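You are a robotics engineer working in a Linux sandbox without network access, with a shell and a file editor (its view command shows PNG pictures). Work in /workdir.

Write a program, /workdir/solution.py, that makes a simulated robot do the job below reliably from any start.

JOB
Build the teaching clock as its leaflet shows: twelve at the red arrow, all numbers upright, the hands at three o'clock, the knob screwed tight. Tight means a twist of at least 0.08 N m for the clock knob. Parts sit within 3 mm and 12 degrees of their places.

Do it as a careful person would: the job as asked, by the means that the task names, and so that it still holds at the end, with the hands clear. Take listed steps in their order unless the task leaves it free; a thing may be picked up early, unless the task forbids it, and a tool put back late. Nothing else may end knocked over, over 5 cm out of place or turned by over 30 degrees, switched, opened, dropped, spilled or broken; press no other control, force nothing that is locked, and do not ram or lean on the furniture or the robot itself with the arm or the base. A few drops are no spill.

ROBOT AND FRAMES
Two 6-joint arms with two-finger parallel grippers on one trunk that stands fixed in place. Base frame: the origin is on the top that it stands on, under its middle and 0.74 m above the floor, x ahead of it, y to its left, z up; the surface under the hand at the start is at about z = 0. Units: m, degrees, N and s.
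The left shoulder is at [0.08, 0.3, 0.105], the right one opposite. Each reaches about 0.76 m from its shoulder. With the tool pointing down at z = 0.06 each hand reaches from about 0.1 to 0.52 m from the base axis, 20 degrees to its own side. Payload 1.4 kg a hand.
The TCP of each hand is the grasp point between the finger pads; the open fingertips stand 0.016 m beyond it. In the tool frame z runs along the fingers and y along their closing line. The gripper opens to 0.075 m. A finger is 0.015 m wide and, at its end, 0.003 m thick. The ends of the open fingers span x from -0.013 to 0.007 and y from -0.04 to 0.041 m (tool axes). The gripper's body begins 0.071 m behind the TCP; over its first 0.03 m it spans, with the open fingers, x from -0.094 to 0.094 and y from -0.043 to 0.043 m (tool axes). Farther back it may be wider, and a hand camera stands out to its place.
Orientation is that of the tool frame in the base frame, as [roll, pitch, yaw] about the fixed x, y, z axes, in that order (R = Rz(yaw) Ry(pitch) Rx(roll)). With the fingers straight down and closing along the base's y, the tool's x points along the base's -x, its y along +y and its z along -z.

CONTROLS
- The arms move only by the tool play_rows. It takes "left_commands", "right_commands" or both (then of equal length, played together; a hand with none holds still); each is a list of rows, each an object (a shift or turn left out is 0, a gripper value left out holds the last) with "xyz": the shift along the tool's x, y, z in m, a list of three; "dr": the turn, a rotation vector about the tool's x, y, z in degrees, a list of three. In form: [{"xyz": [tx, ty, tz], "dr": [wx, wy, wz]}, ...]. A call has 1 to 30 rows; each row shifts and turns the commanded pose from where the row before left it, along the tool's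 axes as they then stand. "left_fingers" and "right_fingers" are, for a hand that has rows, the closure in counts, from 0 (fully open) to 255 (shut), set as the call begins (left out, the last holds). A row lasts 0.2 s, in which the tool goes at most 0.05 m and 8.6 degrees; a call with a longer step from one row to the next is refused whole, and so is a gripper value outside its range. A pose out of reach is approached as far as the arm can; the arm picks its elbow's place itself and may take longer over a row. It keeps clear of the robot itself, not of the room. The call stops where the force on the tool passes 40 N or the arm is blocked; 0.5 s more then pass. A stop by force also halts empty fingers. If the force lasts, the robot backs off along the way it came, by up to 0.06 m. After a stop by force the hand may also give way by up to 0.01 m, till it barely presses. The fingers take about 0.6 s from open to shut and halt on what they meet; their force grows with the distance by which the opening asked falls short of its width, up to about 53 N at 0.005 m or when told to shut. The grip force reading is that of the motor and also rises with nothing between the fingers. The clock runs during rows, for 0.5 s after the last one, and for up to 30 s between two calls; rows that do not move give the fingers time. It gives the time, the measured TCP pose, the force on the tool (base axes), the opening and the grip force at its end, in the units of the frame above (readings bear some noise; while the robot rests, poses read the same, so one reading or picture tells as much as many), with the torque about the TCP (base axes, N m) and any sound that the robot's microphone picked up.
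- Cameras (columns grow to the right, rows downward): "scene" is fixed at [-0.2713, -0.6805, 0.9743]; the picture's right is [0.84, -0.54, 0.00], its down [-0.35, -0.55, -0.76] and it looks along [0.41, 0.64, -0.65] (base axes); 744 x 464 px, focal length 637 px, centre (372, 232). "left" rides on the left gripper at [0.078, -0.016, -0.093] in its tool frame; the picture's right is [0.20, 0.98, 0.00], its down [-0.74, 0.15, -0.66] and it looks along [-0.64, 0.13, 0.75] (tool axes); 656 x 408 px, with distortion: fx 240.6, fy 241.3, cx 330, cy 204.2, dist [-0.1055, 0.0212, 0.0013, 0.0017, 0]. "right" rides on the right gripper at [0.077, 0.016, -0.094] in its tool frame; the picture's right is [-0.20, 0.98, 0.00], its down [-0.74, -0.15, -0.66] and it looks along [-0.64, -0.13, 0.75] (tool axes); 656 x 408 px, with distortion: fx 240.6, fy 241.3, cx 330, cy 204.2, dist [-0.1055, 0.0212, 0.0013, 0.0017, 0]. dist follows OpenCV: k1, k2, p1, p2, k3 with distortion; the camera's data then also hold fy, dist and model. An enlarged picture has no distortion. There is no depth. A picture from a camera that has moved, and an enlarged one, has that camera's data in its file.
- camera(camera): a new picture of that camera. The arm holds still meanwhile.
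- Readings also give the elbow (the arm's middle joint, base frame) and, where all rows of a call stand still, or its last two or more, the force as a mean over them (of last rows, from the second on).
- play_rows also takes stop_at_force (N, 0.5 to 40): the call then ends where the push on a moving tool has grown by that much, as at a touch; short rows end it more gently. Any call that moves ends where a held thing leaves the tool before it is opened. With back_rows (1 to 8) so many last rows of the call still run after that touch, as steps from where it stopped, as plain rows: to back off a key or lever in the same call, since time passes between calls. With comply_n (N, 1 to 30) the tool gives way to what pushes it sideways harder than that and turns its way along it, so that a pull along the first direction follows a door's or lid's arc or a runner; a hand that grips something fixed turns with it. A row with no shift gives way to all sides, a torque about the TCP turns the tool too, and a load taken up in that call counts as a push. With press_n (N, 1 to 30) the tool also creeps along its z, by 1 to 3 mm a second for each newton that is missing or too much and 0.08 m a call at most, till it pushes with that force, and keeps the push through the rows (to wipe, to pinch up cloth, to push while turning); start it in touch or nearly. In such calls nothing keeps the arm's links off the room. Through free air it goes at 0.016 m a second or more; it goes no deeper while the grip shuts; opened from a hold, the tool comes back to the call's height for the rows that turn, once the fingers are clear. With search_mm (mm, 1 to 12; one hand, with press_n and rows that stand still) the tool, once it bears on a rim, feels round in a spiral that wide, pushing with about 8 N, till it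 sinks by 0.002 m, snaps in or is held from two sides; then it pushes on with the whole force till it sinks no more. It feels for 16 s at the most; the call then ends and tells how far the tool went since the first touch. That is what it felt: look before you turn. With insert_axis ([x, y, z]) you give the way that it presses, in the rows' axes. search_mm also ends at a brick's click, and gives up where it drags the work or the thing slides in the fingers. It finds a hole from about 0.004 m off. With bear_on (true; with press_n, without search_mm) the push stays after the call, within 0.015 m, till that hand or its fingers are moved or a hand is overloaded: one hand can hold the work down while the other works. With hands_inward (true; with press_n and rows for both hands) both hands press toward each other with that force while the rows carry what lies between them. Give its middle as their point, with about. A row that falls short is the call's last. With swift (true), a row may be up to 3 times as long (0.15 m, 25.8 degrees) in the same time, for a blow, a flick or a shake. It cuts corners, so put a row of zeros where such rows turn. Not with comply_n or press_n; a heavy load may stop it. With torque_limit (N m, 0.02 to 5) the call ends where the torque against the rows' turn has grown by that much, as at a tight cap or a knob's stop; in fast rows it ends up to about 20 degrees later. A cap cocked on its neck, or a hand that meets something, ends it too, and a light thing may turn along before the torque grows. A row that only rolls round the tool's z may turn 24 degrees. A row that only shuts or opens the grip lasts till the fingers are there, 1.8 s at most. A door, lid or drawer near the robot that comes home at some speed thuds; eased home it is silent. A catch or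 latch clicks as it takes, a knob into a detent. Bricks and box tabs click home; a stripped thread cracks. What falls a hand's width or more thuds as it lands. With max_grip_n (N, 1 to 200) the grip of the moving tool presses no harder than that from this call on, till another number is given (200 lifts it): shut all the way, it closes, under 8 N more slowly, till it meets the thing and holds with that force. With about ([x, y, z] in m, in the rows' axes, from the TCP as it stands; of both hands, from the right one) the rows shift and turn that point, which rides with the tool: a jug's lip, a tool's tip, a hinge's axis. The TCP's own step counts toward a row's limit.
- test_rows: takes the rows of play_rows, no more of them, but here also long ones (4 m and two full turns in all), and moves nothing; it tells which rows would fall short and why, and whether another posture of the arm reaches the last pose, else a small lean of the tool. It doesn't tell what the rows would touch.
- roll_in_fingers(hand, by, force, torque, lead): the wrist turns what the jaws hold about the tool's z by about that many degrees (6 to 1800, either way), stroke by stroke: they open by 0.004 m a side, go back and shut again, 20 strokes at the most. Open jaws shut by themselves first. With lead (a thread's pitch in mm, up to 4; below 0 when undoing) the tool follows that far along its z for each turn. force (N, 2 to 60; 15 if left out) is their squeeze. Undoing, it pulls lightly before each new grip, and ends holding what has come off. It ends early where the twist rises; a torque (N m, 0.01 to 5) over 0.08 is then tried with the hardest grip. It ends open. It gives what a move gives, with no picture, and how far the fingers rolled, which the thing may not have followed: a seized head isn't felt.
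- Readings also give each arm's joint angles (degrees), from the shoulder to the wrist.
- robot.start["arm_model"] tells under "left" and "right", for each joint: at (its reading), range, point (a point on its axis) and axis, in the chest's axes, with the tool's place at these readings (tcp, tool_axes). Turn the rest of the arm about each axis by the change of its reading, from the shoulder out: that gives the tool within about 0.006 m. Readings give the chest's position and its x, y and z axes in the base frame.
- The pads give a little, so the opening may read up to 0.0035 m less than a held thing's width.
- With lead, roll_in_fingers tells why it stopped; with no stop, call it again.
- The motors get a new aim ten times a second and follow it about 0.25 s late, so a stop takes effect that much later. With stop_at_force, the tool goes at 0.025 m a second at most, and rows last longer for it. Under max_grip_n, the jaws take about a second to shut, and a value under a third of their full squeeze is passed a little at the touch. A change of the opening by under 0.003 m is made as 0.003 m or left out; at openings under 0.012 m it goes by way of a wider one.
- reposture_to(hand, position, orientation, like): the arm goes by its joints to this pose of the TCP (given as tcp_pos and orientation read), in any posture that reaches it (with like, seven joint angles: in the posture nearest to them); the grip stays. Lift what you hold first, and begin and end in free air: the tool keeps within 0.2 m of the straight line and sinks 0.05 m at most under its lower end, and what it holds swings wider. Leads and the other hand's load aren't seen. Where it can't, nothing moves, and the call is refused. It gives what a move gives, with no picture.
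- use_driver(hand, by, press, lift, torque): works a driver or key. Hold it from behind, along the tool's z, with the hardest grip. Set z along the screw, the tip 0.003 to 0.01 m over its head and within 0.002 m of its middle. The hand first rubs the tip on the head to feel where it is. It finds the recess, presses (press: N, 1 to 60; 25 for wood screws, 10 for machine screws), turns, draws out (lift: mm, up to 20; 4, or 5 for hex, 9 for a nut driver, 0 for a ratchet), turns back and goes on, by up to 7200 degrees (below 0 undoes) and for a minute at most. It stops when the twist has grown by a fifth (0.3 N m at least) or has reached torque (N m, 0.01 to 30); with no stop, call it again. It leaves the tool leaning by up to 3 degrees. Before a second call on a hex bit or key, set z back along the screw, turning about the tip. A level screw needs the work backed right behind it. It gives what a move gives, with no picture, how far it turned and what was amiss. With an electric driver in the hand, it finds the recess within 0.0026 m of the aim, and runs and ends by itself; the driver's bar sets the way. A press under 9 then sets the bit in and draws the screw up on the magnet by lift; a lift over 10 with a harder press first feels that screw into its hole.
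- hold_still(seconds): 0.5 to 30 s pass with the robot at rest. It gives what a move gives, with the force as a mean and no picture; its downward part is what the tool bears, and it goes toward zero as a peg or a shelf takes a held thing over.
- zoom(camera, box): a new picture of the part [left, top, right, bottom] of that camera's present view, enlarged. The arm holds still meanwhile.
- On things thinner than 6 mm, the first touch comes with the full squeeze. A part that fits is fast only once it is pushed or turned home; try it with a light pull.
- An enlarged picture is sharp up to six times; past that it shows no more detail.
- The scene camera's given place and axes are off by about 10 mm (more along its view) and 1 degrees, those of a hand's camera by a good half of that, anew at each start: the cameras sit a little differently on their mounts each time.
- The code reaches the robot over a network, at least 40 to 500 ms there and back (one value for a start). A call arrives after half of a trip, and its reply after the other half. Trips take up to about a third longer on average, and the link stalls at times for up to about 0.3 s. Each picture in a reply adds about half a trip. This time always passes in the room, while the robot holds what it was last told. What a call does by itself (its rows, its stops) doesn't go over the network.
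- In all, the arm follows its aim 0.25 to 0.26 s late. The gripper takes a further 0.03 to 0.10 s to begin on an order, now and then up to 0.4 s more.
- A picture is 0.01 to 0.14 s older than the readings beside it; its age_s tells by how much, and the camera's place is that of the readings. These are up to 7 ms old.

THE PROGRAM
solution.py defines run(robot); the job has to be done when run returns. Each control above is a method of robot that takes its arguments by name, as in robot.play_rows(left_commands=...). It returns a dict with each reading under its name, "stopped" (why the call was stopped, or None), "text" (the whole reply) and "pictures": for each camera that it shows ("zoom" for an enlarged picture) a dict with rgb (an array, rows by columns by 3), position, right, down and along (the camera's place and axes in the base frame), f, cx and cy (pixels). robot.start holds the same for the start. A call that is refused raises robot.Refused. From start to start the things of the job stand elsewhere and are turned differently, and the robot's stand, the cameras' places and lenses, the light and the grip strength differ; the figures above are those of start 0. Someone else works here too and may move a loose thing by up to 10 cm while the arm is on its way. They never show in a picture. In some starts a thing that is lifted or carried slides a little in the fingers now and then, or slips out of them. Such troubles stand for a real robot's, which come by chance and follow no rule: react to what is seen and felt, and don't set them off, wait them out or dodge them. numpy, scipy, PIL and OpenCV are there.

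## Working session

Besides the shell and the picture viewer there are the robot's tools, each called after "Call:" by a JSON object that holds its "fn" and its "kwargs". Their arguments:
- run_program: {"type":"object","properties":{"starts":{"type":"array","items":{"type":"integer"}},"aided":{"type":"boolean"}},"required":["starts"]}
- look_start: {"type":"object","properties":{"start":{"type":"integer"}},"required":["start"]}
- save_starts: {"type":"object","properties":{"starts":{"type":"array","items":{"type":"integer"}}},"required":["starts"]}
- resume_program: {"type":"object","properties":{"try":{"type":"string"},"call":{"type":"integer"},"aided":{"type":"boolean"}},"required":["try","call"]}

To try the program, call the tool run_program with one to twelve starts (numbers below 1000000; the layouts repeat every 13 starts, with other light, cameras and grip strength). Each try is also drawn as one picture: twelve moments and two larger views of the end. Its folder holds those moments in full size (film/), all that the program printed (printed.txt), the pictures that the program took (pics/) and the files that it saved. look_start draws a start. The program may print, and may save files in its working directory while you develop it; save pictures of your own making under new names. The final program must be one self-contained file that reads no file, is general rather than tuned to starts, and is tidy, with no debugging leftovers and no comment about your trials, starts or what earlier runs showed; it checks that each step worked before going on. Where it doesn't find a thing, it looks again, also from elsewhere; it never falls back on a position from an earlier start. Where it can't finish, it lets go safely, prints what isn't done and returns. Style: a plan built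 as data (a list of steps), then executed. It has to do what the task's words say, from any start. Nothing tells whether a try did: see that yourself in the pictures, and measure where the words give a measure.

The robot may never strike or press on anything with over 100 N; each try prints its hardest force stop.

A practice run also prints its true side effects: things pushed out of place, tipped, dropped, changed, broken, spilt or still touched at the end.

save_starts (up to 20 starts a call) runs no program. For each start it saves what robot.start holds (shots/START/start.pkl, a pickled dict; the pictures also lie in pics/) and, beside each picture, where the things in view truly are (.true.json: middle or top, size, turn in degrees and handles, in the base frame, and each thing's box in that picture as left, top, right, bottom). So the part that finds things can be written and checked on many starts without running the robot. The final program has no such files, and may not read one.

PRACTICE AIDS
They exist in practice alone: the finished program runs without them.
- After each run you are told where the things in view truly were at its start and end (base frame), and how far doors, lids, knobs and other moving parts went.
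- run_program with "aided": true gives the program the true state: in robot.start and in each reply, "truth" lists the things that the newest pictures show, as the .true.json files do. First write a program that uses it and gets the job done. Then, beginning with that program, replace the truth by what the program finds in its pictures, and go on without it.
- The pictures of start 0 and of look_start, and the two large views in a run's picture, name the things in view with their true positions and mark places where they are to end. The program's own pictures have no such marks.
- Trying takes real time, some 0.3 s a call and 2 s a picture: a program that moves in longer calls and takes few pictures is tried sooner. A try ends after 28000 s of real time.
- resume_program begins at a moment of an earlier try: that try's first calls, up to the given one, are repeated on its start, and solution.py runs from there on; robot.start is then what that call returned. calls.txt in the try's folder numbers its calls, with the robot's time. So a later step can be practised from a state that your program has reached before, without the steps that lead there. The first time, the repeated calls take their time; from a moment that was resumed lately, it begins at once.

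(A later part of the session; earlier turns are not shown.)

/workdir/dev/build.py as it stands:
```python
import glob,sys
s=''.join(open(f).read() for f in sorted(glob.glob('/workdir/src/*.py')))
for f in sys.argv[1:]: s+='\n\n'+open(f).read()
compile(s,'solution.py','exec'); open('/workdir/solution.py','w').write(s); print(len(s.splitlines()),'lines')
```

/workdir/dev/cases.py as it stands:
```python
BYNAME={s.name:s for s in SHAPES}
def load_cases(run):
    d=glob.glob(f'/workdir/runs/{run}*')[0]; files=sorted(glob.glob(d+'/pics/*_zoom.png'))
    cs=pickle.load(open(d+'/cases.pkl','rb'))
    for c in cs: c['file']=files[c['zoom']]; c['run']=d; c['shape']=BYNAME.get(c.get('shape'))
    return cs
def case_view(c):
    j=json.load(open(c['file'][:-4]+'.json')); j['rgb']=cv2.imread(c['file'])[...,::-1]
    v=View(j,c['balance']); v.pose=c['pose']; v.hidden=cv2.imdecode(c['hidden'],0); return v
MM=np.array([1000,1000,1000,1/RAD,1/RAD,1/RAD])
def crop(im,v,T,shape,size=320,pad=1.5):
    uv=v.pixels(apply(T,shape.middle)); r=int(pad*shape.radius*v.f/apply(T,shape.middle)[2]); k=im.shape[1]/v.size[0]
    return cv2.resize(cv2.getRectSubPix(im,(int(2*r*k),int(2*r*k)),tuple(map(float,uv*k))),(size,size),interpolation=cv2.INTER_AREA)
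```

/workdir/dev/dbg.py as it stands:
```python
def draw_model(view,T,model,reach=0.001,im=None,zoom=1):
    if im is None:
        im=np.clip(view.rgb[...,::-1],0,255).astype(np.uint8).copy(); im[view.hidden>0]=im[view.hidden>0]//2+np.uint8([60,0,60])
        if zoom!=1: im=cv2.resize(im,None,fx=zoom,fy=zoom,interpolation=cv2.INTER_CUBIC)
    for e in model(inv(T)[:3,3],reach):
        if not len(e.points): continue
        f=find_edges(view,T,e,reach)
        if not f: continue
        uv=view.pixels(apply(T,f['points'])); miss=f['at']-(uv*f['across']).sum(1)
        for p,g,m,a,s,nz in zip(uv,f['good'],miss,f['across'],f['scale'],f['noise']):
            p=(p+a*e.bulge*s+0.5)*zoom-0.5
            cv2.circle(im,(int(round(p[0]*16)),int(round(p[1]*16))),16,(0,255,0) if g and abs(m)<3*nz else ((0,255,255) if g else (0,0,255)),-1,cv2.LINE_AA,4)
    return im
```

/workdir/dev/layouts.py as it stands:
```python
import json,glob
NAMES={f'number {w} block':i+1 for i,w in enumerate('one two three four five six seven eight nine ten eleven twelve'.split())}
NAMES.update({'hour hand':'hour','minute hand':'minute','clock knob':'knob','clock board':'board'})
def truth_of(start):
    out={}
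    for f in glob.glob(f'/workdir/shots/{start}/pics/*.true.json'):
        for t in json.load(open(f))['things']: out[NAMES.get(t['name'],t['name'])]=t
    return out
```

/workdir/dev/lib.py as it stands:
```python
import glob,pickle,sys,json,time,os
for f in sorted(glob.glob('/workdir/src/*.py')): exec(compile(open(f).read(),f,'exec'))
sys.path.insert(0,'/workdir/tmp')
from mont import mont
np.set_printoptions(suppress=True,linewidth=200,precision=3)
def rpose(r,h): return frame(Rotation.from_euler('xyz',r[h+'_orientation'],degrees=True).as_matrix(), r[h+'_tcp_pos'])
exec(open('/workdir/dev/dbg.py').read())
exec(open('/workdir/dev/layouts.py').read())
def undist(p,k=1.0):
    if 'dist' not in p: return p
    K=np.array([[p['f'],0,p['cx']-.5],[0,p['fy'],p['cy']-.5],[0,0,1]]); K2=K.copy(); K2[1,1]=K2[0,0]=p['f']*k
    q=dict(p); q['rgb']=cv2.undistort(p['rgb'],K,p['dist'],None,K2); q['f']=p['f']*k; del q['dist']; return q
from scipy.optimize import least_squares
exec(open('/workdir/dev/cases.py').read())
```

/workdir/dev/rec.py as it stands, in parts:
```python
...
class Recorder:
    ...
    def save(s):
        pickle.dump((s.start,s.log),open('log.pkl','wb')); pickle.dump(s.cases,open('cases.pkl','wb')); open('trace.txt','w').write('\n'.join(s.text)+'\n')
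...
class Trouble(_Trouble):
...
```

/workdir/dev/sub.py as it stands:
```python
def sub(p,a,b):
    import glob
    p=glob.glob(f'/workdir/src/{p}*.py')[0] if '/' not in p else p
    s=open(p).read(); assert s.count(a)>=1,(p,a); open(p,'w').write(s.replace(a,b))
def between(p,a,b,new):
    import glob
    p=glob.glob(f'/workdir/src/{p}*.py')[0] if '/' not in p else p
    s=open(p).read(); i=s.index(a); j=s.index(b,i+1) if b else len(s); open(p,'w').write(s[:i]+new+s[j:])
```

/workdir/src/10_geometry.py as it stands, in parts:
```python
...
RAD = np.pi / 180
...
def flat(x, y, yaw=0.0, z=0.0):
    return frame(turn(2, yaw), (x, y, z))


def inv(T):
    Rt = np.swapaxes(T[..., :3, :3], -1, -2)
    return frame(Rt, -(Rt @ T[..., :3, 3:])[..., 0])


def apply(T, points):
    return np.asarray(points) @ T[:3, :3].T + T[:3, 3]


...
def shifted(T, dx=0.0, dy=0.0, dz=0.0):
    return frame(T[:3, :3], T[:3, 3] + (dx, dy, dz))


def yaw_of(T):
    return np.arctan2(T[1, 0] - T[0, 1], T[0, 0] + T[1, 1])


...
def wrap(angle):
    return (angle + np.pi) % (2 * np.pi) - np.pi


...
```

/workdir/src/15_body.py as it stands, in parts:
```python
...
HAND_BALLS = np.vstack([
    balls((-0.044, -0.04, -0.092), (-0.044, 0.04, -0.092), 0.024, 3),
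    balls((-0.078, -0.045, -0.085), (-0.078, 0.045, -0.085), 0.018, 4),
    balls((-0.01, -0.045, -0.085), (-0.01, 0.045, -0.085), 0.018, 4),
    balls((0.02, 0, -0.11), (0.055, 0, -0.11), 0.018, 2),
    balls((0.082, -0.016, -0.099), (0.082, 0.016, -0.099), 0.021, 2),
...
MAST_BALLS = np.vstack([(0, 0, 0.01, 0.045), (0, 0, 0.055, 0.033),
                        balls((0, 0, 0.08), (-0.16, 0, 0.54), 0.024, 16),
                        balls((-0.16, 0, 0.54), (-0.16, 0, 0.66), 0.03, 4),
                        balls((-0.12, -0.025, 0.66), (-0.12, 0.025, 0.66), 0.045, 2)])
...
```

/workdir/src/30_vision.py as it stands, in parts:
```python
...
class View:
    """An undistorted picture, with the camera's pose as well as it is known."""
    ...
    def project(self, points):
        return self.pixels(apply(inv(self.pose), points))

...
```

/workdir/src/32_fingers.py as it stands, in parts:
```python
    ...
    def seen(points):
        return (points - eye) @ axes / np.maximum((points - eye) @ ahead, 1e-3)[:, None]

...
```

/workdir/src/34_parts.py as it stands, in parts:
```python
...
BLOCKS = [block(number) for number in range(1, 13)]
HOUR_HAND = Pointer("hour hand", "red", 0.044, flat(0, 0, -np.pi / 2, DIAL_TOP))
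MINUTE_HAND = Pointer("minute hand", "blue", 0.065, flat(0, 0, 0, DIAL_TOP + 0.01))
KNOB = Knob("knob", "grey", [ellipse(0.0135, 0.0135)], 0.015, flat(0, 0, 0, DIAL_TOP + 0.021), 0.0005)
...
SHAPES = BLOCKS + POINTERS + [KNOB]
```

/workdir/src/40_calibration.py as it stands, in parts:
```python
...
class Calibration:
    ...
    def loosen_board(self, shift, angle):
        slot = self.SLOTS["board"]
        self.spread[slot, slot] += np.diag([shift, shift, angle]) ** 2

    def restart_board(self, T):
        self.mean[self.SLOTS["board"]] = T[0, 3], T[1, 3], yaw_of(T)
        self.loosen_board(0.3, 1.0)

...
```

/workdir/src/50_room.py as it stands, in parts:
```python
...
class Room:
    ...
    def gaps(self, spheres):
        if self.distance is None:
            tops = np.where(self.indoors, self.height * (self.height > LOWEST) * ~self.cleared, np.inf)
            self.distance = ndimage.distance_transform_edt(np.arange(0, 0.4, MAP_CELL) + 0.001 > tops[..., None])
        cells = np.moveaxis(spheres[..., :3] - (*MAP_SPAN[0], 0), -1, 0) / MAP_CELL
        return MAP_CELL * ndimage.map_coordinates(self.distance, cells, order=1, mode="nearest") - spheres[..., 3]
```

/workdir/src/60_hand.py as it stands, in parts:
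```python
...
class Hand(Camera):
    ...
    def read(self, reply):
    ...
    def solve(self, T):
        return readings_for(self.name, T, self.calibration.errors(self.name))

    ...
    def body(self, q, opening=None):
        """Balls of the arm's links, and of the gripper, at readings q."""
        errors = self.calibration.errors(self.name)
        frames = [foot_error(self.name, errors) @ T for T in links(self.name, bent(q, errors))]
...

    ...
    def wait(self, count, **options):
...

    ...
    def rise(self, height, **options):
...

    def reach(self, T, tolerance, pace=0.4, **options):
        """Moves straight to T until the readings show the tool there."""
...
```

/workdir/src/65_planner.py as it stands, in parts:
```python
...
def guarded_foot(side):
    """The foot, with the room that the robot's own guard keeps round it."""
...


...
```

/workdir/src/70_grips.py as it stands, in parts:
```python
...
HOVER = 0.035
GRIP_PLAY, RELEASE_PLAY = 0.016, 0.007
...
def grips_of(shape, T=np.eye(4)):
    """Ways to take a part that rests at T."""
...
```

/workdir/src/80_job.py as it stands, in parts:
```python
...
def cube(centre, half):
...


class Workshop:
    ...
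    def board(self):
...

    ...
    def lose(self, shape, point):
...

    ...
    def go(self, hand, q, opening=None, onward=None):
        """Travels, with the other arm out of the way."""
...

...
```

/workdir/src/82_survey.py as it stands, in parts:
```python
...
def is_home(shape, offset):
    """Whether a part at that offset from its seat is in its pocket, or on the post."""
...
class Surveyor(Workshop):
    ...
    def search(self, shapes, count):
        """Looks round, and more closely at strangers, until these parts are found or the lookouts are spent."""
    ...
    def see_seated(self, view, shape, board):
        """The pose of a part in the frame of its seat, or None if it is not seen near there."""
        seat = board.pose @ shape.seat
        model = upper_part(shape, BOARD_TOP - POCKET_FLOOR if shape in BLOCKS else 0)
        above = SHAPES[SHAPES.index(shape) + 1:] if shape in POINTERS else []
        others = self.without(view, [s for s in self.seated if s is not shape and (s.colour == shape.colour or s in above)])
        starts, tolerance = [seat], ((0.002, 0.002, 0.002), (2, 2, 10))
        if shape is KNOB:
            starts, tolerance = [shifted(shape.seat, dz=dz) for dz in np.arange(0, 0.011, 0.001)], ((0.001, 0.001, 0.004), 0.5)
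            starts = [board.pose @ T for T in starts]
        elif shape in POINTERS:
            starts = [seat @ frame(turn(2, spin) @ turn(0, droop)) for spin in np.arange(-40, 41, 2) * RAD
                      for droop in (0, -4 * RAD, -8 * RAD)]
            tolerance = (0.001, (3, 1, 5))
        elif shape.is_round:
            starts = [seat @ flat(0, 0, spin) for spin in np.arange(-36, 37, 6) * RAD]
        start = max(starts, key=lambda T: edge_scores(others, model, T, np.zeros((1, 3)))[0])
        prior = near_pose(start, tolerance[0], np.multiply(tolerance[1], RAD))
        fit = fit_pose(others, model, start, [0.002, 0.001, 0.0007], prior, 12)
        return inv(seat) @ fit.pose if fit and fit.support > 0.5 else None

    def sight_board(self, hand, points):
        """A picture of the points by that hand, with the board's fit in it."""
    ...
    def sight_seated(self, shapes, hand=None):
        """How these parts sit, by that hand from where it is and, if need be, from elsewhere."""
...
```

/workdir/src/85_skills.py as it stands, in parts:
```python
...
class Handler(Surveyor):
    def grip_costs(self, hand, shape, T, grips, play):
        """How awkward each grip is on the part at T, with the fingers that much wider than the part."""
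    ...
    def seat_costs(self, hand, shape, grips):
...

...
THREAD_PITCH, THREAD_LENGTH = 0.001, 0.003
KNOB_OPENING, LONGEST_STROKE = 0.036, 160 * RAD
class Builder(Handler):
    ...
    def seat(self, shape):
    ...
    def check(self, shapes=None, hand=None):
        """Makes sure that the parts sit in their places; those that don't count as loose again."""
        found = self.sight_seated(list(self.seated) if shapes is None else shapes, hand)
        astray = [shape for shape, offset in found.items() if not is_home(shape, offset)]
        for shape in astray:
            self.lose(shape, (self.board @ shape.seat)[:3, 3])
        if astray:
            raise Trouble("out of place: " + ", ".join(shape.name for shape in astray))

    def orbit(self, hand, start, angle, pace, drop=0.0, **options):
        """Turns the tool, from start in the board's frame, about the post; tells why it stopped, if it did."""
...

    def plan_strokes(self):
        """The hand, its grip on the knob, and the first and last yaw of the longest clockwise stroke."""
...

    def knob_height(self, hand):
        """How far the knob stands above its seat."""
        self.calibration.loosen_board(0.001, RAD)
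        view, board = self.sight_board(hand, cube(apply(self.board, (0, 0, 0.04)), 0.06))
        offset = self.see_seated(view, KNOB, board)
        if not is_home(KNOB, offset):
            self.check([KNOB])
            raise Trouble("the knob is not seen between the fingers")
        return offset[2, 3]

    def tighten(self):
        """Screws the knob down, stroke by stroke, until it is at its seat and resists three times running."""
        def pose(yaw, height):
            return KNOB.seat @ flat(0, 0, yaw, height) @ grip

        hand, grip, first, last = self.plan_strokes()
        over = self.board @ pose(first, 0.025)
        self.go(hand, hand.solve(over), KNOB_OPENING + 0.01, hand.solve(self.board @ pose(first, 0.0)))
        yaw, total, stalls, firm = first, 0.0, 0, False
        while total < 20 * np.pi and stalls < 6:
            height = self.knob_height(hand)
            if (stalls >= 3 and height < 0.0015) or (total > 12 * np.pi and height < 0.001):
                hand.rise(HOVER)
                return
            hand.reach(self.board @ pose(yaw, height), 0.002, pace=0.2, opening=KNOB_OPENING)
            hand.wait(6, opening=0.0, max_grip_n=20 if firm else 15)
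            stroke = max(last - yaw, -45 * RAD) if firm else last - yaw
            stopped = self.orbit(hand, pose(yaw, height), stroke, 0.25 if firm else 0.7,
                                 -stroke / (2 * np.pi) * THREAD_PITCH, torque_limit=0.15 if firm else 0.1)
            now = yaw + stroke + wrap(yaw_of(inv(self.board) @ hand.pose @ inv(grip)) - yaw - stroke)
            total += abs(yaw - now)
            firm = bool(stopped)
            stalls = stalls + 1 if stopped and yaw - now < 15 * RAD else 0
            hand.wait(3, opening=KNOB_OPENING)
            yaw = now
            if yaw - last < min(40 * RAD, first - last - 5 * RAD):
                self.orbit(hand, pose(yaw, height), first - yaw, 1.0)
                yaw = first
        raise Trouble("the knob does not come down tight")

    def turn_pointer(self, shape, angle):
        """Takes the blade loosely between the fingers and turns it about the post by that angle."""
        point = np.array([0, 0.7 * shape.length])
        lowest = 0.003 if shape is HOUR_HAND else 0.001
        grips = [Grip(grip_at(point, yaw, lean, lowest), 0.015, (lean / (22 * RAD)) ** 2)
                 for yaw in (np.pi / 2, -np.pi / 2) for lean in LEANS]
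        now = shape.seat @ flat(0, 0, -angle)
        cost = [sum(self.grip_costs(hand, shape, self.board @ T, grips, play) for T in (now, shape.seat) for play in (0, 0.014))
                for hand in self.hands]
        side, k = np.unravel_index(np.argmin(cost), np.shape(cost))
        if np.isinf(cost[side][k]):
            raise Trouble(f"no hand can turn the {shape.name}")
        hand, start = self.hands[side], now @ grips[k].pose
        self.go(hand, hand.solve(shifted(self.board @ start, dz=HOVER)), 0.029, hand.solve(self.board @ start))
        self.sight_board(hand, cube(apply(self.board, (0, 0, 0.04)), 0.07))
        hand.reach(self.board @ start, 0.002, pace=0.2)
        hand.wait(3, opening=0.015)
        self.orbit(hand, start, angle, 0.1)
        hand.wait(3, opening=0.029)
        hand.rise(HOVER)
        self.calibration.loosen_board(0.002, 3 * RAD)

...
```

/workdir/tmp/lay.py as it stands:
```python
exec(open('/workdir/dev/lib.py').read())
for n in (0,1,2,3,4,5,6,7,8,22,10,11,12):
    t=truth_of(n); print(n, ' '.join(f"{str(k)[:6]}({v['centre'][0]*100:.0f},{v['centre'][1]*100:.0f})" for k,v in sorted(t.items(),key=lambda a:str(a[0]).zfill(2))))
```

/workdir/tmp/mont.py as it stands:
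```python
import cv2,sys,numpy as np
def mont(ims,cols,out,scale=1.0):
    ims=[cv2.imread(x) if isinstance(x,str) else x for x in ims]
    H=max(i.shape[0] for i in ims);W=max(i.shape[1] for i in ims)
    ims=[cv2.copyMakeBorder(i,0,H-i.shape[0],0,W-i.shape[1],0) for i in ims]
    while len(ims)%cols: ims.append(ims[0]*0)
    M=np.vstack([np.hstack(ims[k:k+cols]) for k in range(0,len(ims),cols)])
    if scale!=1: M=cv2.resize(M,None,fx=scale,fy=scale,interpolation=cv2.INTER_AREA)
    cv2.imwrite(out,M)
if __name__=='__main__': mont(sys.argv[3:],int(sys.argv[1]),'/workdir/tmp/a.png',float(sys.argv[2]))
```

```bash
cd /workdir; cat dev/sub.py; cat > tmp/e1.py <<'E'
exec(open('/workdir/dev/sub.py').read())
sub('82',"""            starts, tolerance = [shifted(shape.seat, dz=dz) for dz in np.arange(0, 0.011, 0.001)], ((0.001, 0.001, 0.004), 0.5)
            starts = [board.pose @ T for T in starts]
""","""            starts = [seat @ flat(0, 0, 0, dz) for dz in np.arange(0, 0.011, 0.001)]
            tolerance = ((0.0001, 0.0001, 0.004), 0.5)
""")
sub('82',"if fit and fit.support > 0.5 else None\n\n    def sight_board","if fit and fit.support > (0.4 if shape is KNOB else 0.5) else None\n\n    def sight_board")
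between('85','    def knob_height(self, hand):','    def turn_pointer(self','''    def knob_height(self, hand):
        """How far the knob stands above its seat."""
        self.calibration.loosen_board(0.001, RAD)
        offset = self.sight_seated([KNOB], hand)[KNOB]
        if not is_home(KNOB, offset):
            self.lose(KNOB, self.board[:3, 3])
            raise Trouble("the knob is not seen on the post")
        return max(offset[2, 3], 0.0)

    def tighten(self):
        """Screws the knob down, stroke by stroke, until it resists three times running and is at its seat."""
        def pose(yaw):
            return KNOB.seat @ flat(0, 0, yaw, height) @ grip

        self.seat(KNOB)
        hand, grip, first, last = self.plan_strokes()
        height = THREAD_LENGTH
        start = self.board @ pose(first)
        self.go(hand, hand.solve(shifted(start, dz=0.025)), KNOB_OPENING + 0.01, hand.solve(start))
        height = self.knob_height(hand)
        yaw, total, stalls, firm = first, 0.0, 0, False
        while total < 4 * np.pi * THREAD_LENGTH / THREAD_PITCH and stalls < 3:
            self.calibration.loosen_board(0.001, RAD)
            self.sight_board(hand, cube(apply(self.board, (0, 0, 0.04)), 0.06))
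            hand.reach(self.board @ pose(yaw), 0.002, pace=0.2, opening=KNOB_OPENING)
            hand.wait(6, opening=0.0, max_grip_n=20 if firm else 15)
            if hand.opening < KNOB.radius:
                raise Trouble("the knob is not between the fingers")
            stroke = max(last - yaw, -45 * RAD) if firm else last - yaw
            firm = bool(self.orbit(hand, pose(yaw), stroke, 0.25 if firm else 0.7, -stroke / (2 * np.pi) * THREAD_PITCH,
                                   torque_limit=0.15 if firm else 0.1))
            turned = -stroke - wrap(yaw_of(inv(self.board) @ hand.pose @ inv(grip)) - yaw - stroke)
            yaw, total = yaw - turned, total + abs(turned)
            height = max(height - turned / (2 * np.pi) * THREAD_PITCH, 0.0)
            stalls = stalls + 1 if firm and turned < 15 * RAD else 0
            hand.wait(3, opening=KNOB_OPENING)
            if stalls < 3 and yaw - last < min(40 * RAD, first - last - 5 * RAD):
                self.orbit(hand, pose(yaw), first - yaw, 1.0)
                yaw = first
        hand.rise(HOVER)
        if self.knob_height(hand) > THREAD_LENGTH / 2:
            raise Trouble("the knob does not come down")

''')
E
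python tmp/e1.py; python dev/build.py; cat dev/dry.py | head -80
```

```text
def sub(p,a,b):
    import glob
    p=glob.glob(f'/workdir/src/{p}*.py')[0] if '/' not in p else p
    s=open(p).read(); assert s.count(a)>=1,(p,a); open(p,'w').write(s.replace(a,b))
def between(p,a,b,new):
    import glob
    p=glob.glob(f'/workdir/src/{p}*.py')[0] if '/' not in p else p
    s=open(p).read(); i=s.index(a); j=s.index(b,i+1) if b else len(s); open(p,'w').write(s[:i]+new+s[j:])
2639 lines
# kinematic dry run, pictures are grey
import sys,pickle; src=open('/workdir/solution.py').read(); exec(compile(src,'solution.py','exec'))
exec(open('/workdir/dev/layouts.py').read().replace('NAMES','NM'))
class Dry:
    Refused=RuntimeError; echo=1
    def __init__(s,n):
        s.start=pickle.load(open(f'/workdir/shots/{n}/start.pkl','rb')); s.start['truth']=list(truth_of(n).values()); s.r=dict(s.start); s.r['pictures']={}; s.r['stopped']=None; s.r['text']=''
    def play_rows(s,**k):
        for h in SIDES:
            T=frame(Rotation.from_euler('xyz',s.r[h+'_orientation'],degrees=True).as_matrix(),s.r[h+'_tcp_pos'])
            for row in k.get(h+'_commands',[]):
                assert norm(np.array(row['xyz']))<=0.05 and norm(np.array(row['dr']))<=8.6; T=T@nudge(np.r_[row['xyz'],np.array(row['dr'])*RAD])
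            s.r[h+'_tcp_pos']=T[:3,3]; s.r[h+'_orientation']=Rotation.from_matrix(T[:3,:3]).as_euler('xyz',degrees=True)
            if h+'_fingers' in k: s.r[h+'_grip_width']=0.075*(1-k[h+'_fingers']/255)
        return dict(s.r)
```

```bash
cd /workdir; cat > tmp/e2.py <<'E'
exec(open('/workdir/dev/sub.py').read())
sub('85',"""        def pose(yaw):
            return KNOB.seat @ flat(0, 0, yaw, height) @ grip
""","""        def pose(yaw):
            return KNOB.seat @ flat(0, 0, yaw, THREAD_LENGTH / 2) @ grip
""")
sub('85',"""        height = THREAD_LENGTH
        start =""","""        start =""")
sub('85',"""        height = self.knob_height(hand)
        yaw, total""","""        yaw, total""")
sub('85',"""            height = max(height - turned / (2 * np.pi) * THREAD_PITCH, 0.0)
""","")
between('85','    def knob_height(self, hand):','    def tighten(self','')
sub('85',"""        if self.knob_height(hand) > THREAD_LENGTH / 2:
""","""        if self.check([KNOB], hand)[KNOB][2, 3] > THREAD_LENGTH / 2:
""")
sub('85',"""", ".join(shape.name for shape in astray))
""","""", ".join(shape.name for shape in astray))
        return found
""")
E
python tmp/e2.py; cat dev/layouts.py; cat > tmp/feas.py <<'E'
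exec(open('/workdir/dev/lib.py').read())
import sys
KEY={**{i+1:BLOCKS[i] for i in range(12)},'hour hand':HOUR_HAND,'minute hand':MINUTE_HAND,'clock knob':KNOB}
def setup(n):
    class R: pass
    r=R(); r.start=pickle.load(open(f'/workdir/shots/{n}/start.pkl','rb')); w=Builder(r)
    t=truth_of(n)
    w.room.seen[:]=True; w.room.height[:]=0; w.room.distance=None
    for k,v in t.items():
        T=flat(*v['centre'][:2],v['yaw']*RAD)
        if 'board' in str(k): w.calibration.restart_board(T); w.board_known=True
        elif k in KEY: w.loose[KEY[k]]=T@flat(*-KEY[k].middle[:2])
    for h in w.hands: h.q=RAD*np.array([-30,-12,105,75,90,0])
    return w,t
if __name__=='__main__':
  for n in map(int,sys.argv[1:]):
    w,t=setup(n); out=[]
    for shape in SHAPES:
        if shape not in w.loose: out.append(f'{shape.name}:?'); w.seated.append(shape); continue
        T=w.loose[shape]; grips=grips_of(shape,T)
        take=np.concatenate([w.grip_costs(h,shape,T,grips,GRIP_PLAY) for h in w.hands])
        seat=np.concatenate([w.seat_costs(h,shape,grips) for h in w.hands])
        both=(take+seat).min()
        tag='NOGRIP' if np.isinf(take.min()) else 'relay' if both>=take.min()+seat.min()+2.2 else 'hard' if both>5 else None
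        if tag: out.append(f"{shape.name}({T[0,3]*100:.0f},{T[1,3]*100:.0f}) {tag} {take.min():.1f}+{seat.min():.1f}/{both:.1f}")
        del w.loose[shape]; w.seated.append(shape)
    print(n,'board',np.round(w.board[:2,3]*100),round(yaw_of(w.board)/RAD),'; '.join(out),flush=True)
E
nproc; for l in "0 1 2 3" "4 5 6" "7 8 22" "10 11 12"; do OMP_NUM_THREADS=1 python tmp/feas.py $l & done; wait
```

```text
import json,glob
NAMES={f'number {w} block':i+1 for i,w in enumerate('one two three four five six seven eight nine ten eleven twelve'.split())}
NAMES.update({'hour hand':'hour','minute hand':'minute','clock knob':'knob','clock board':'board'})
def truth_of(start):
    out={}
    for f in glob.glob(f'/workdir/shots/{start}/pics/*.true.json'):
        for t in json.load(open(f))['things']: out[NAMES.get(t['name'],t['name'])]=t
    return out
2
0 board [30. 13.] -93 block 1(47,-21) relay 0.0+0.8/inf; block 7(14,26) relay 5.7+0.8/inf; block 11:?; hour hand:?; minute hand:?; knob:?
7 board [31. 16.] -136 block 5(-5,8) relay 2.6+0.8/inf; block 6(13,22) relay 3.7+0.8/inf; block 7(16,28) hard 3.3+0.8/5.6; block 12:?; hour hand:?; minute hand:?; knob:?
10 board [34. -1.] -93 block 6:?; hour hand:?; minute hand:?; knob:?
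4 board [42.  8.] -24 block 1(63,-26) relay 2.7+1.1/8.3; block 2(18,-26) relay 0.9+1.2/inf; block 3(64,16) relay 4.5+1.6/inf; block 6(70,4) NOGRIP inf+0.8/inf; block 8(66,-8) relay 4.7+0.8/inf; block 10(33,-17) relay 0.0+0.8/inf; hour hand:?; minute hand:?; knob:?
1 board [37. 18.] -92 hour hand:?; minute hand:?; knob:?
8 board [36. 17.] -96 block 7:?; block 8(46,-7) relay 0.2+0.8/3.8; hour hand:?; minute hand:?; knob:?
11 board [30. 16.] -97 block 6(49,-18) relay 0.2+0.8/6.2; block 10(53,-8) relay 1.2+0.8/7.7; hour hand:?; minute hand:?; knob:?
5 board [29. 38.] -86 block 1(32,14) relay 0.0+0.8/inf; block 9(4,44) hard 3.7+0.8/5.3; hour hand:?; minute hand:?; knob:?
2 board [38. 12.] -43 block 2(68,29) relay 3.9+0.8/7.8; hour hand:?; minute hand:?; knob:?
22 board [34. -8.] -5 block 2(74,-4) NOGRIP inf+0.8/inf; block 4(45,14) relay 0.0+0.8/inf; block 6(36,13) relay 0.0+0.8/inf; block 7(60,7) relay 2.6+0.8/8.6; block 9(79,8) NOGRIP inf+0.8/inf; hour hand:?; minute hand:?; knob:?
12 board [34. 18.] -93 block 7:?; block 8(45,-7) relay 0.1+0.8/inf; block 10(47,-16) relay 0.2+0.8/6.7; block 12:?; hour hand:?; minute hand:?; knob:?
6 board [35. 38.] -85 block 1(16,26) relay 3.9+0.8/inf; block 10(15,36) relay 2.6+0.8/inf; hour hand:?; minute hand:?; knob:?
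3 board [35. 15.] -71 block 1(35,-17) relay 0.0+0.8/4.9; block 10(44,-11) relay 0.0+0.8/4.0; hour hand:?; minute hand:?; knob:?
```

```bash
cd /workdir; sed -i "s/'hour hand':HOUR_HAND,'minute hand':MINUTE_HAND,'clock knob':KNOB/'hour':HOUR_HAND,'minute':MINUTE_HAND,'knob':KNOB/" tmp/feas.py; for l in "0 1 2 3 4 5 6" "7 8 22 10 11 12"; do OMP_NUM_THREADS=1 python tmp/feas.py $l & done; wait; python tmp/lay.py
```

```text
7 board [31. 16.] -136 block 5(-5,8) relay 2.6+0.8/inf; block 6(13,22) relay 3.7+0.8/inf; block 7(16,28) hard 3.3+0.8/5.6; block 12:?; minute hand(8,-3) relay 2.1+2.2/6.9
0 board [30. 13.] -93 block 1(47,-21) relay 0.0+0.8/inf; block 7(14,26) relay 5.7+0.8/inf; block 11:?; hour hand:?
8 board [36. 17.] -96 block 7:?; block 8(46,-7) relay 0.2+0.8/3.8
1 board [37. 18.] -92 minute hand(25,-15) relay 0.0+2.2/4.5
22 board [34. -8.] -5 block 2(74,-4) NOGRIP inf+0.8/inf; block 4(45,14) relay 0.0+0.8/inf; block 6(36,13) relay 0.0+0.8/inf; block 7(60,7) relay 2.6+0.8/8.6; block 9(79,8) NOGRIP inf+0.8/inf; hour hand(55,17) relay 0.5+1.9/inf; minute hand(4,13) NOGRIP inf+2.2/inf; knob(57,-1) relay 2.8+0.0/5.4
2 board [38. 12.] -43 block 2(68,29) relay 3.9+0.8/7.8; hour hand(41,50) relay 0.0+1.9/inf; minute hand(6,-6) relay 1.7+2.2/7.7
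10 board [34. -1.] -93 block 6:?; hour hand(21,20) relay 0.2+1.9/5.9; minute hand(19,-26) relay 1.3+2.2/inf
3 board [35. 15.] -71 block 1(35,-17) relay 0.0+0.8/4.9; block 10(44,-11) relay 0.0+0.8/4.0; hour hand(10,41) NOGRIP inf+1.9/inf
11 board [30. 16.] -97 block 6(49,-18) relay 0.2+0.8/6.2; block 10(53,-8) relay 1.2+0.8/7.7
4 board [42.  8.] -24 block 1(63,-26) relay 2.7+1.1/8.3; block 2(18,-26) relay 0.9+1.2/inf; block 3(64,16) relay 4.5+1.6/inf; block 6(70,4) NOGRIP inf+0.8/inf; block 8(66,-8) relay 4.7+0.8/inf; block 10(33,-17) relay 0.0+0.8/inf; minute hand(78,5) NOGRIP inf+2.2/inf
12 board [34. 18.] -93 block 7:?; block 8(45,-7) relay 0.1+0.8/inf; block 10(47,-16) relay 0.2+0.8/6.7; block 12:?
5 board [29. 38.] -86 block 1(32,14) relay 0.0+0.8/inf; block 9(4,44) hard 3.7+0.8/5.3; knob(38,81) relay 3.2+0.0/5.7
6 board [35. 38.] -85 block 1(16,26) relay 3.9+0.8/inf; block 10(15,36) relay 2.6+0.8/inf
0 1(47,-21) 2(13,55) 3(31,-6) 4(39,42) 5(16,-5) 6(28,-12) 7(14,26) 8(6,10) 9(35,33) 10(15,-14) 12(24,61) board(30,13) knob(30,56) long d(22,-36) long w(26,-36) minute(33,-26)
1 1(7,-10) 2(10,18) 3(43,-17) 4(19,57) 5(17,-3) 6(35,-1) 7(36,62) 8(13,6) 9(38,38) 10(43,-2) 11(20,42) 12(17,49) board(37,18) hour(14,42) knob(32,50) minute(27,-14)
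2 1(13,2) 2(68,29) 3(14,-18) 4(34,35) 5(18,-0) 6(15,-5) 7(58,23) 8(26,-5) 9(47,36) 10(27,31) 11(44,30) 12(50,46) board(38,12) hour(40,49) knob(44,42) minute(8,-8)
3 1(35,-17) 2(50,38) 3(15,-12) 4(40,37) 5(11,19) 6(11,5) 7(46,52) 8(32,-6) 9(26,42) 10(44,-11) 11(31,49) 12(25,61) board(35,15) hour(12,41) knob(30,35) minute(25,-13)
4 1(63,-26) 2(18,-26) 3(64,16) 4(21,-18) 5(45,-18) 6(70,4) 7(10,-14) 8(66,-8) 9(21,2) 10(33,-17) 11(2,-14) 12(9,2) board(42,8) hour(21,-7) knob(21,20) minute(78,8)
5 1(32,14) 2(38,65) 3(22,20) 4(26,75) 5(48,20) 6(44,6) 7(28,57) 8(32,21) 9(4,44) 10(36,-2) 11(50,51) 12(37,58) board(29,38) hour(9,55) knob(38,81) minute(24,1)
6 1(16,26) 2(12,46) 3(44,13) 4(7,67) 5(14,7) 6(32,20) 7(26,71) 8(26,16) 9(45,66) 10(15,36) 11(19,80) 12(27,64) board(35,38) hour(19,56) knob(30,55) minute(29,6)
7 1(2,13) 2(46,40) 3(4,-12) 4(62,38) 5(-5,8) 6(13,22) 7(16,28) 8(21,-1) 9(31,58) 10(15,6) 11(47,29) board(31,16) hour(24,50) knob(34,36) minute(10,-5) teachi(59,6)
8 1(6,-10) 2(12,11) 3(38,-2) 4(24,46) 5(18,27) 6(9,1) 8(46,-7) 9(26,56) 10(31,-2) 11(49,35) 12(36,44) board(36,17) hour(25,37) knob(43,37) long w(31,-31) minute(15,-12)
22 1(28,13) 2(74,-4) 3(16,13) 4(45,14) 5(17,-12) 6(36,13) 7(60,7) 8(8,-3) 9(79,8) 10(23,21) 11(43,23) 12(55,26) board(34,-8) hour(55,18) knob(57,-1) minute(3,10)
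10 1(15,-2) 2(28,31) 3(40,-20) 4(18,36) 5(43,-26) 7(27,44) 8(4,-12) 9(37,16) 10(49,-23) 11(33,26) 12(11,9) board(34,-1) hour(22,19) knob(54,32) long w(31,-51) minute(21,-26)
11 1(17,-4) 2(41,55) 3(33,-9) 4(36,50) 5(25,-9) 6(49,-18) 7(49,43) 8(11,-12) 9(51,33) 10(53,-8) 11(38,36) 12(8,55) board(30,16) hour(16,53) knob(26,46) minute(22,-17)
12 1(26,-5) 2(16,26) 3(46,1) 4(44,44) 5(13,17) 6(6,-7) 8(45,-7) 9(31,53) 10(47,-16) 11(21,45) board(34,18) hour(32,43) knob(51,53) long d(26,-31) long w(31,-31) minute(22,-13)
```

```bash
cd /workdir; ls shots/3/pics shots/22/pics; python - <<'E'
exec(open('/workdir/dev/lib.py').read())
ims=[]
for n,pt in ((3,(0.08,0.38,0)),(0,(0.1,0.28,0)),(22,(0.04,0.15,0)),(6,(0.1,0.3,0))):
    s=pickle.load(open(f'shots/{n}/start.pkl','rb')); v=View(s['pictures']['scene'])
    u=v.project(np.array(pt)).astype(int); im=s['pictures']['scene']['rgb']
    c=im[max(u[1]-50,0):u[1]+40,max(u[0]-65,0):u[0]+65]; ims.append(cv2.resize(c,(650,450),interpolation=cv2.INTER_CUBIC))
from PIL import Image
Image.fromarray(np.vstack([np.hstack(ims[:2]),np.hstack(ims[2:])])).save('tmp/a.png')
print(truth_of(3)['hour'],truth_of(22)['minute'],truth_of(0)[7])
E
```

```text
shots/22/pics:
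000_left.json
000_left.png
000_left.true.json
000_right.json
000_right.png
000_right.true.json
000_scene.json
000_scene.png
000_scene.true.json

shots/3/pics:
000_left.json
000_left.png
000_left.true.json
000_right.json
000_right.png
000_right.true.json
000_scene.json
000_scene.png
000_scene.true.json
{'name': 'hour hand', 'centre': [0.118, 0.407, 0.005], 'size': [0.026, 0.057, 0.01], 'yaw': -105.0, 'tilt': 0, 'foot_top_z': [0.0, 0.01]} {'name': 'minute hand', 'centre': [0.031, 0.103, 0.005], 'size': [0.026, 0.078, 0.01], 'yaw': 170.0, 'tilt': 0, 'foot_top_z': [0.0, 0.01]} {'name': 'number seven block', 'centre': [0.14, 0.257, 0.013], 'size': [0.033, 0.033, 0.025], 'yaw': -173.0, 'tilt': 0, 'foot_top_z': [0.0, 0.025]}
```

View /workdir/tmp/a.png

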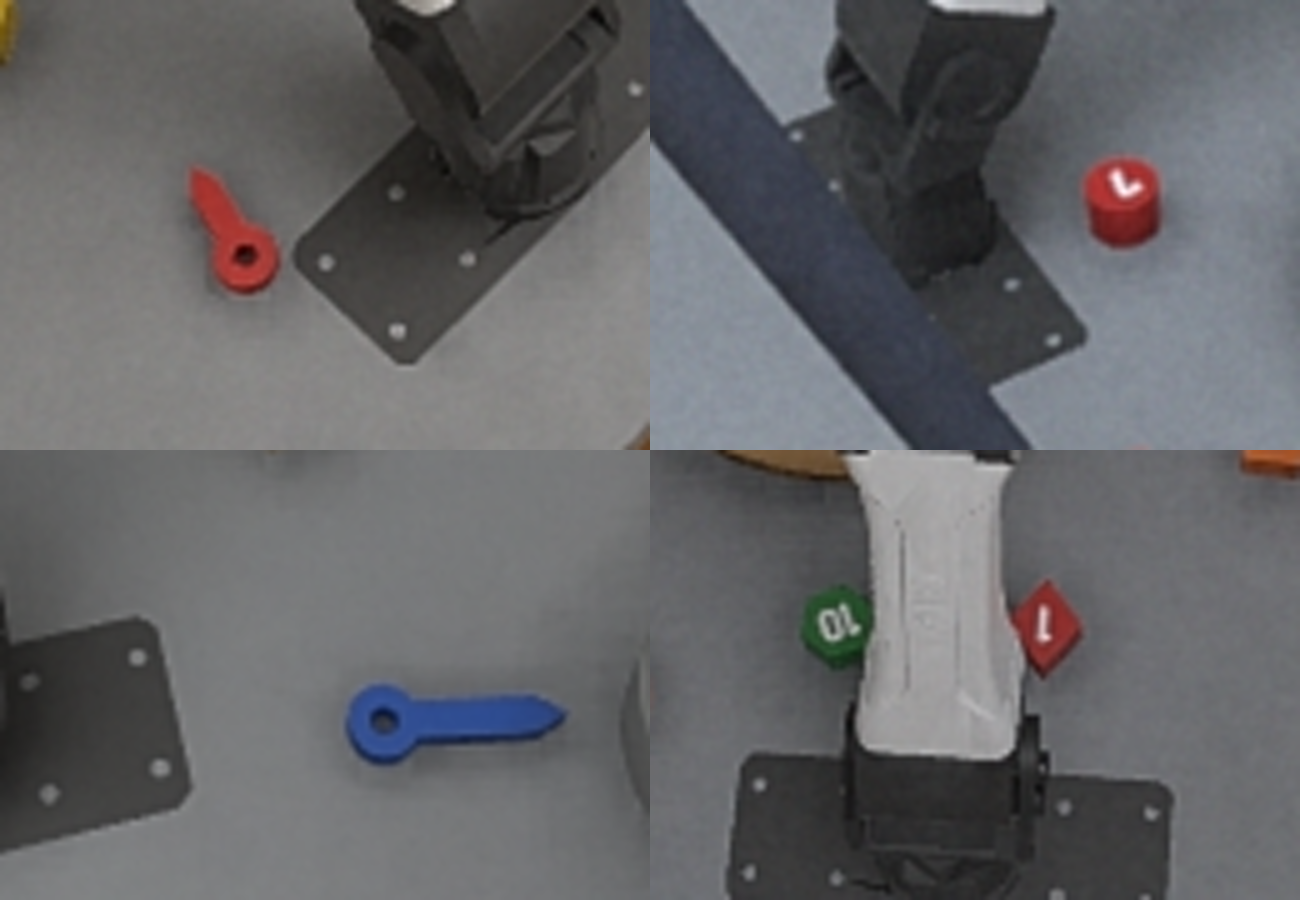

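```bash
cd /workdir; ls dev tmp | tr '\n' ' '; grep -rh "fall short" runs/*/trace.txt runs/*/printed.txt 2>/dev/null | cut -c1-420 | sort | uniq -c | sort -rn | head -12; grep -l test_rows dev/*.py tmp/*.py
```

```text
dev: build.py cases.py dbg.py dry.py exp1.py exp2.py exp3.py exp4.py glyphs.py kin0.py layouts.py lib.py rec.py resume.py run7.py stop1.py sub.py  tmp: a.png b.png ba.py bposes.pkl bposes2.pkl cal.py col.py e1.py e2.py f1.py feas.py fp.pkl g.py glyphs.pkl glyphs2.pkl glyphs3.pkl h1.py k1.py k2.py kinlib.py l1.py l2.py lay.py m.py mont.py o.png ortho.py p1.py rect.py room.py scenes0.png scenes1.png selfcol.pkl t.py t2.py t3.py t4.py v.py       1 {'stopped': None, 'text': 'left hand would fall short: row 1, 2 (row 1: joint 4 at its end (1 is at the shoulder); short by 0.221 m and 0.0 degrees; no clear posture reaches the last pose from here)', 'left hand would fall short': 'row 1, 2 (row 1: joint 4 at its end (1 is at the shoulder); short by 0.221 m and 0.0 degrees; no clear posture reaches the last pose from here)', 'pictures': {}}
dev/exp4.py
```

```bash
cd /workdir; cat dev/exp4.py; python - <<'E'
import pickle,collections,re
d=pickle.load(open('/workdir/tmp/selfcol.pkl','rb')); print(type(d),len(d)); print(d[0] if isinstance(d,list) else d.keys())
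E
```

```text
import pickle
def run(robot):
    cal=Calibration(); h=Hand(robot,'left',cal); rng=np.random.default_rng(1); out=[]
    while len(out)<700:
        far=len(out)>=620; kind=rng.random()
        if far: p=mount_of('left')[:2]+rng.uniform(0.66,0.78)*heading(rng.uniform(-0.5,0.2))
        elif kind<0.7: p=mount_of('left')[:2]+rng.uniform(0.07,0.2)*heading(rng.uniform(-2.0,2.0))
        else: p=rng.uniform(0.06,0.16)*heading(rng.uniform(-0.8,2.0))
        if far:
            az=np.arctan2(*(p-mount_of('left')[:2])[::-1]); T=frame(tool_pose((0,0,0),az,rng.uniform(50,75)*RAD)[:3,:3]@turn(2,rng.choice([-1,1])*rng.uniform(70,110)*RAD)); T=shifted(T,*(lift(p,0.025)-apply(T,(0,0,0.016))))
        else: T=tool_pose(lift(p,rng.uniform(0.018,0.04)),rng.uniform(-np.pi,np.pi),rng.uniform(-35,42)*RAD)
        q=inverse('left',T); qa=inverse('left',shifted(T,dz=0.08))
        if not(joint_margin(q)>JOINT_MARGIN and (far or joint_margin(qa)>0)): continue
        mid=np.array([q[0],10*RAD,85*RAD,70*RAD,np.pi/2,q[5]])
        path=np.vstack([between(h.q,mid,10),between(mid,q if far else qa,13)[1:]]+([] if far else [between(qa,q,5)[1:]]))
        P=forward('left',path); P[0]=h.reading
        rows=[{'xyz':s[:3].tolist(),'dr':(s[3:]/RAD).tolist()} for s in step_of(inv(P[:-1])@P[1:])]
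        try: r=robot.test_rows(left_commands=rows)['text']
        except robot.Refused as e: r='REFUSED '+str(e)
        out.append((q,path,r,far))
    pickle.dump(out,open('tests.pkl','wb'))
<class 'tuple'> 2Traceback (most recent call last):
  File "<stdin>", line 2, in <module>
AttributeError: 'tuple' object has no attribute 'keys'
```

```bash
cd /workdir; ls runs/*/tests.pkl; cat > tmp/s1.py <<'E'
exec(open('/workdir/dev/lib.py').read())
import re,collections
out=pickle.load(open(glob.glob('runs/*/tests.pkl')[0],'rb'))
c=collections.Counter()
for q,path,r,far in out:
    k=re.sub(r'[\d.]+','#',r); k=re.sub(r'(#, )+','',k); c[(far,k[:230])]+=1
for k,v in c.most_common(14): print(v,k)
print([ (np.round(q/RAD).tolist(),r[:200]) for q,path,r,far in out if far and 'short' in r][:4])
E
python tmp/s1.py
```

```text
runs/016_start3/tests.pkl
220 (False, 'every row is in reach')
169 (False, "left hand would fall short: row # (row #: the arm would meet the robot's body; short by # m and # degrees; no clear posture reaches the last pose from here)")
80 (True, 'every row is in reach')
78 (False, "left hand would fall short: row # (row #: the arm would meet the robot's body; short by # m and # degrees; no clear posture reaches the last pose from here; it does with the tool turned by [-#] degrees about the base axes)")
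50 (False, "left hand would fall short: row # (row #: the arm would meet the robot's body; short by # m and # degrees; no clear posture reaches the last pose from here; it does with the tool turned by [--#] degrees about the base axes)")
42 (False, "left hand would fall short: row # (row #: the arm would meet the robot's body; short by # m and # degrees; another posture of the arm reaches the last pose)")
38 (False, "left hand would fall short: row # (row #: the arm would meet the robot's body; short by # m and # degrees; no clear posture reaches the last pose from here; it does with the tool turned by [#] degrees about the base axes)")
23 (False, "left hand would fall short: row # (row #: the arm would meet the robot's body; short by # m and # degrees; no clear posture reaches the last pose from here; it does with the tool turned by [---#] degrees about the base axes)")
[]
```

```bash
cd /workdir; cat > tmp/s2.py <<'E'
exec(open('/workdir/dev/lib.py').read())
import re,collections
out=[o for o in pickle.load(open(glob.glob('runs/*/tests.pkl')[0],'rb')) if not o[3]]
class R: pass
r=R(); r.start=pickle.load(open(f'/workdir/shots/3/start.pkl','rb')); w=Builder(r); h=w.hands[0]
rows=[]
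for q,path,t,far in out:
    ok='short' not in t
    first=None if ok else int(re.search(r'row (\d+)',t).group(1))
    qq=path[1:] if ok else path[first:first+1]
    arm,grip,tool=h.body(qq,0.075)
    foot=guarded_foot('left'); nb=len(HAND_BALLS)
    g=[gaps(grip[:,:nb-2],foot[:1]).min(),gaps(grip[:,nb-2:nb],foot[:1]).min(),gaps(grip[:,nb:],foot[:1]).min(),gaps(grip[:,:nb],foot[1:]).min(),gaps(grip[:,nb:],foot[1:]).min(),
       gaps(grip,arm[:,:9]).min()+0.015,gaps(np.concatenate([arm[:,1:],grip],1),MAST_BALLS[:12]+(0,0,0,0.008)).min()]
    rows.append([ok,first or 0]+g)
A=np.array(rows,float); G=A[:,2:]*1000; ok=A[:,0]>0
names='body-col cam-col fing-col body-bar fing-bar grip-arm mast'.split()
for k,n in enumerate(names):
    sel=G.argmin(1)==k
    print(n,'ok',np.sort(G[sel&ok,k]).round()[:14],'\n    bad',np.sort(G[sel&~ok,k]).round()[::-1][:24],(sel&~ok).sum())
print('min over ok',G[ok].min(0))
E
python tmp/s2.py
```

```text
body-col ok [ 4.  8.  8. 10. 11. 14. 30. 36.] 
    bad [35.] 1
cam-col ok [-27. -23. -20. -10.  -9.  -8.  -4.  -0.   9.  11.  17.  18.  21.  22.] 
    bad [  6.  -0.  -3. -12. -17. -23. -27.] 7
fing-col ok [-4. -1. -1.  7.  7.  8.  8.  9. 10. 12. 14. 15. 16. 16.] 
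    bad [21. 16. 15. 15. 13. 13. 11. 11. 10. 10.  9.  9.  9.  8.  8.  7.  6.  5.  5.  4.  4.  4.  4.  3.] 26
body-bar ok [] 
    bad [] 0
fing-bar ok [-4.  6.  7.  7.  8.  8. 10. 11. 12. 12. 13. 13. 13. 15.] 
    bad [27. 23. 20. 19. 18. 17. 16. 14. 12.  7.  6.  6.  5.  5.  2.  0.] 16
grip-arm ok [-20. -16. -15.  -6.  -4.   4.   6.   8.  10.  11.  12.  13.  13.  15.] 
    bad [29. 25. 25. 23. 21. 21. 20. 19. 18. 17. 17. 16. 15. 15. 14. 13. 13. 12. 12. 12. 12. 11. 11. 11.] 166
mast ok [-38. -37. -24. -18. -15. -11.  -9.   0.   5.   7.  11.  13.  15.  15.] 
    bad [29. 12. 12. 10.  8.  7.  6.  6.  5.  5.  5.  4.  3.  3.  2.  1.  1.  1.  1.  0. -0. -0. -1. -1.] 184
min over ok [  3.941 -26.83   -3.817  23.226  -3.67  -20.369 -38.351]
```

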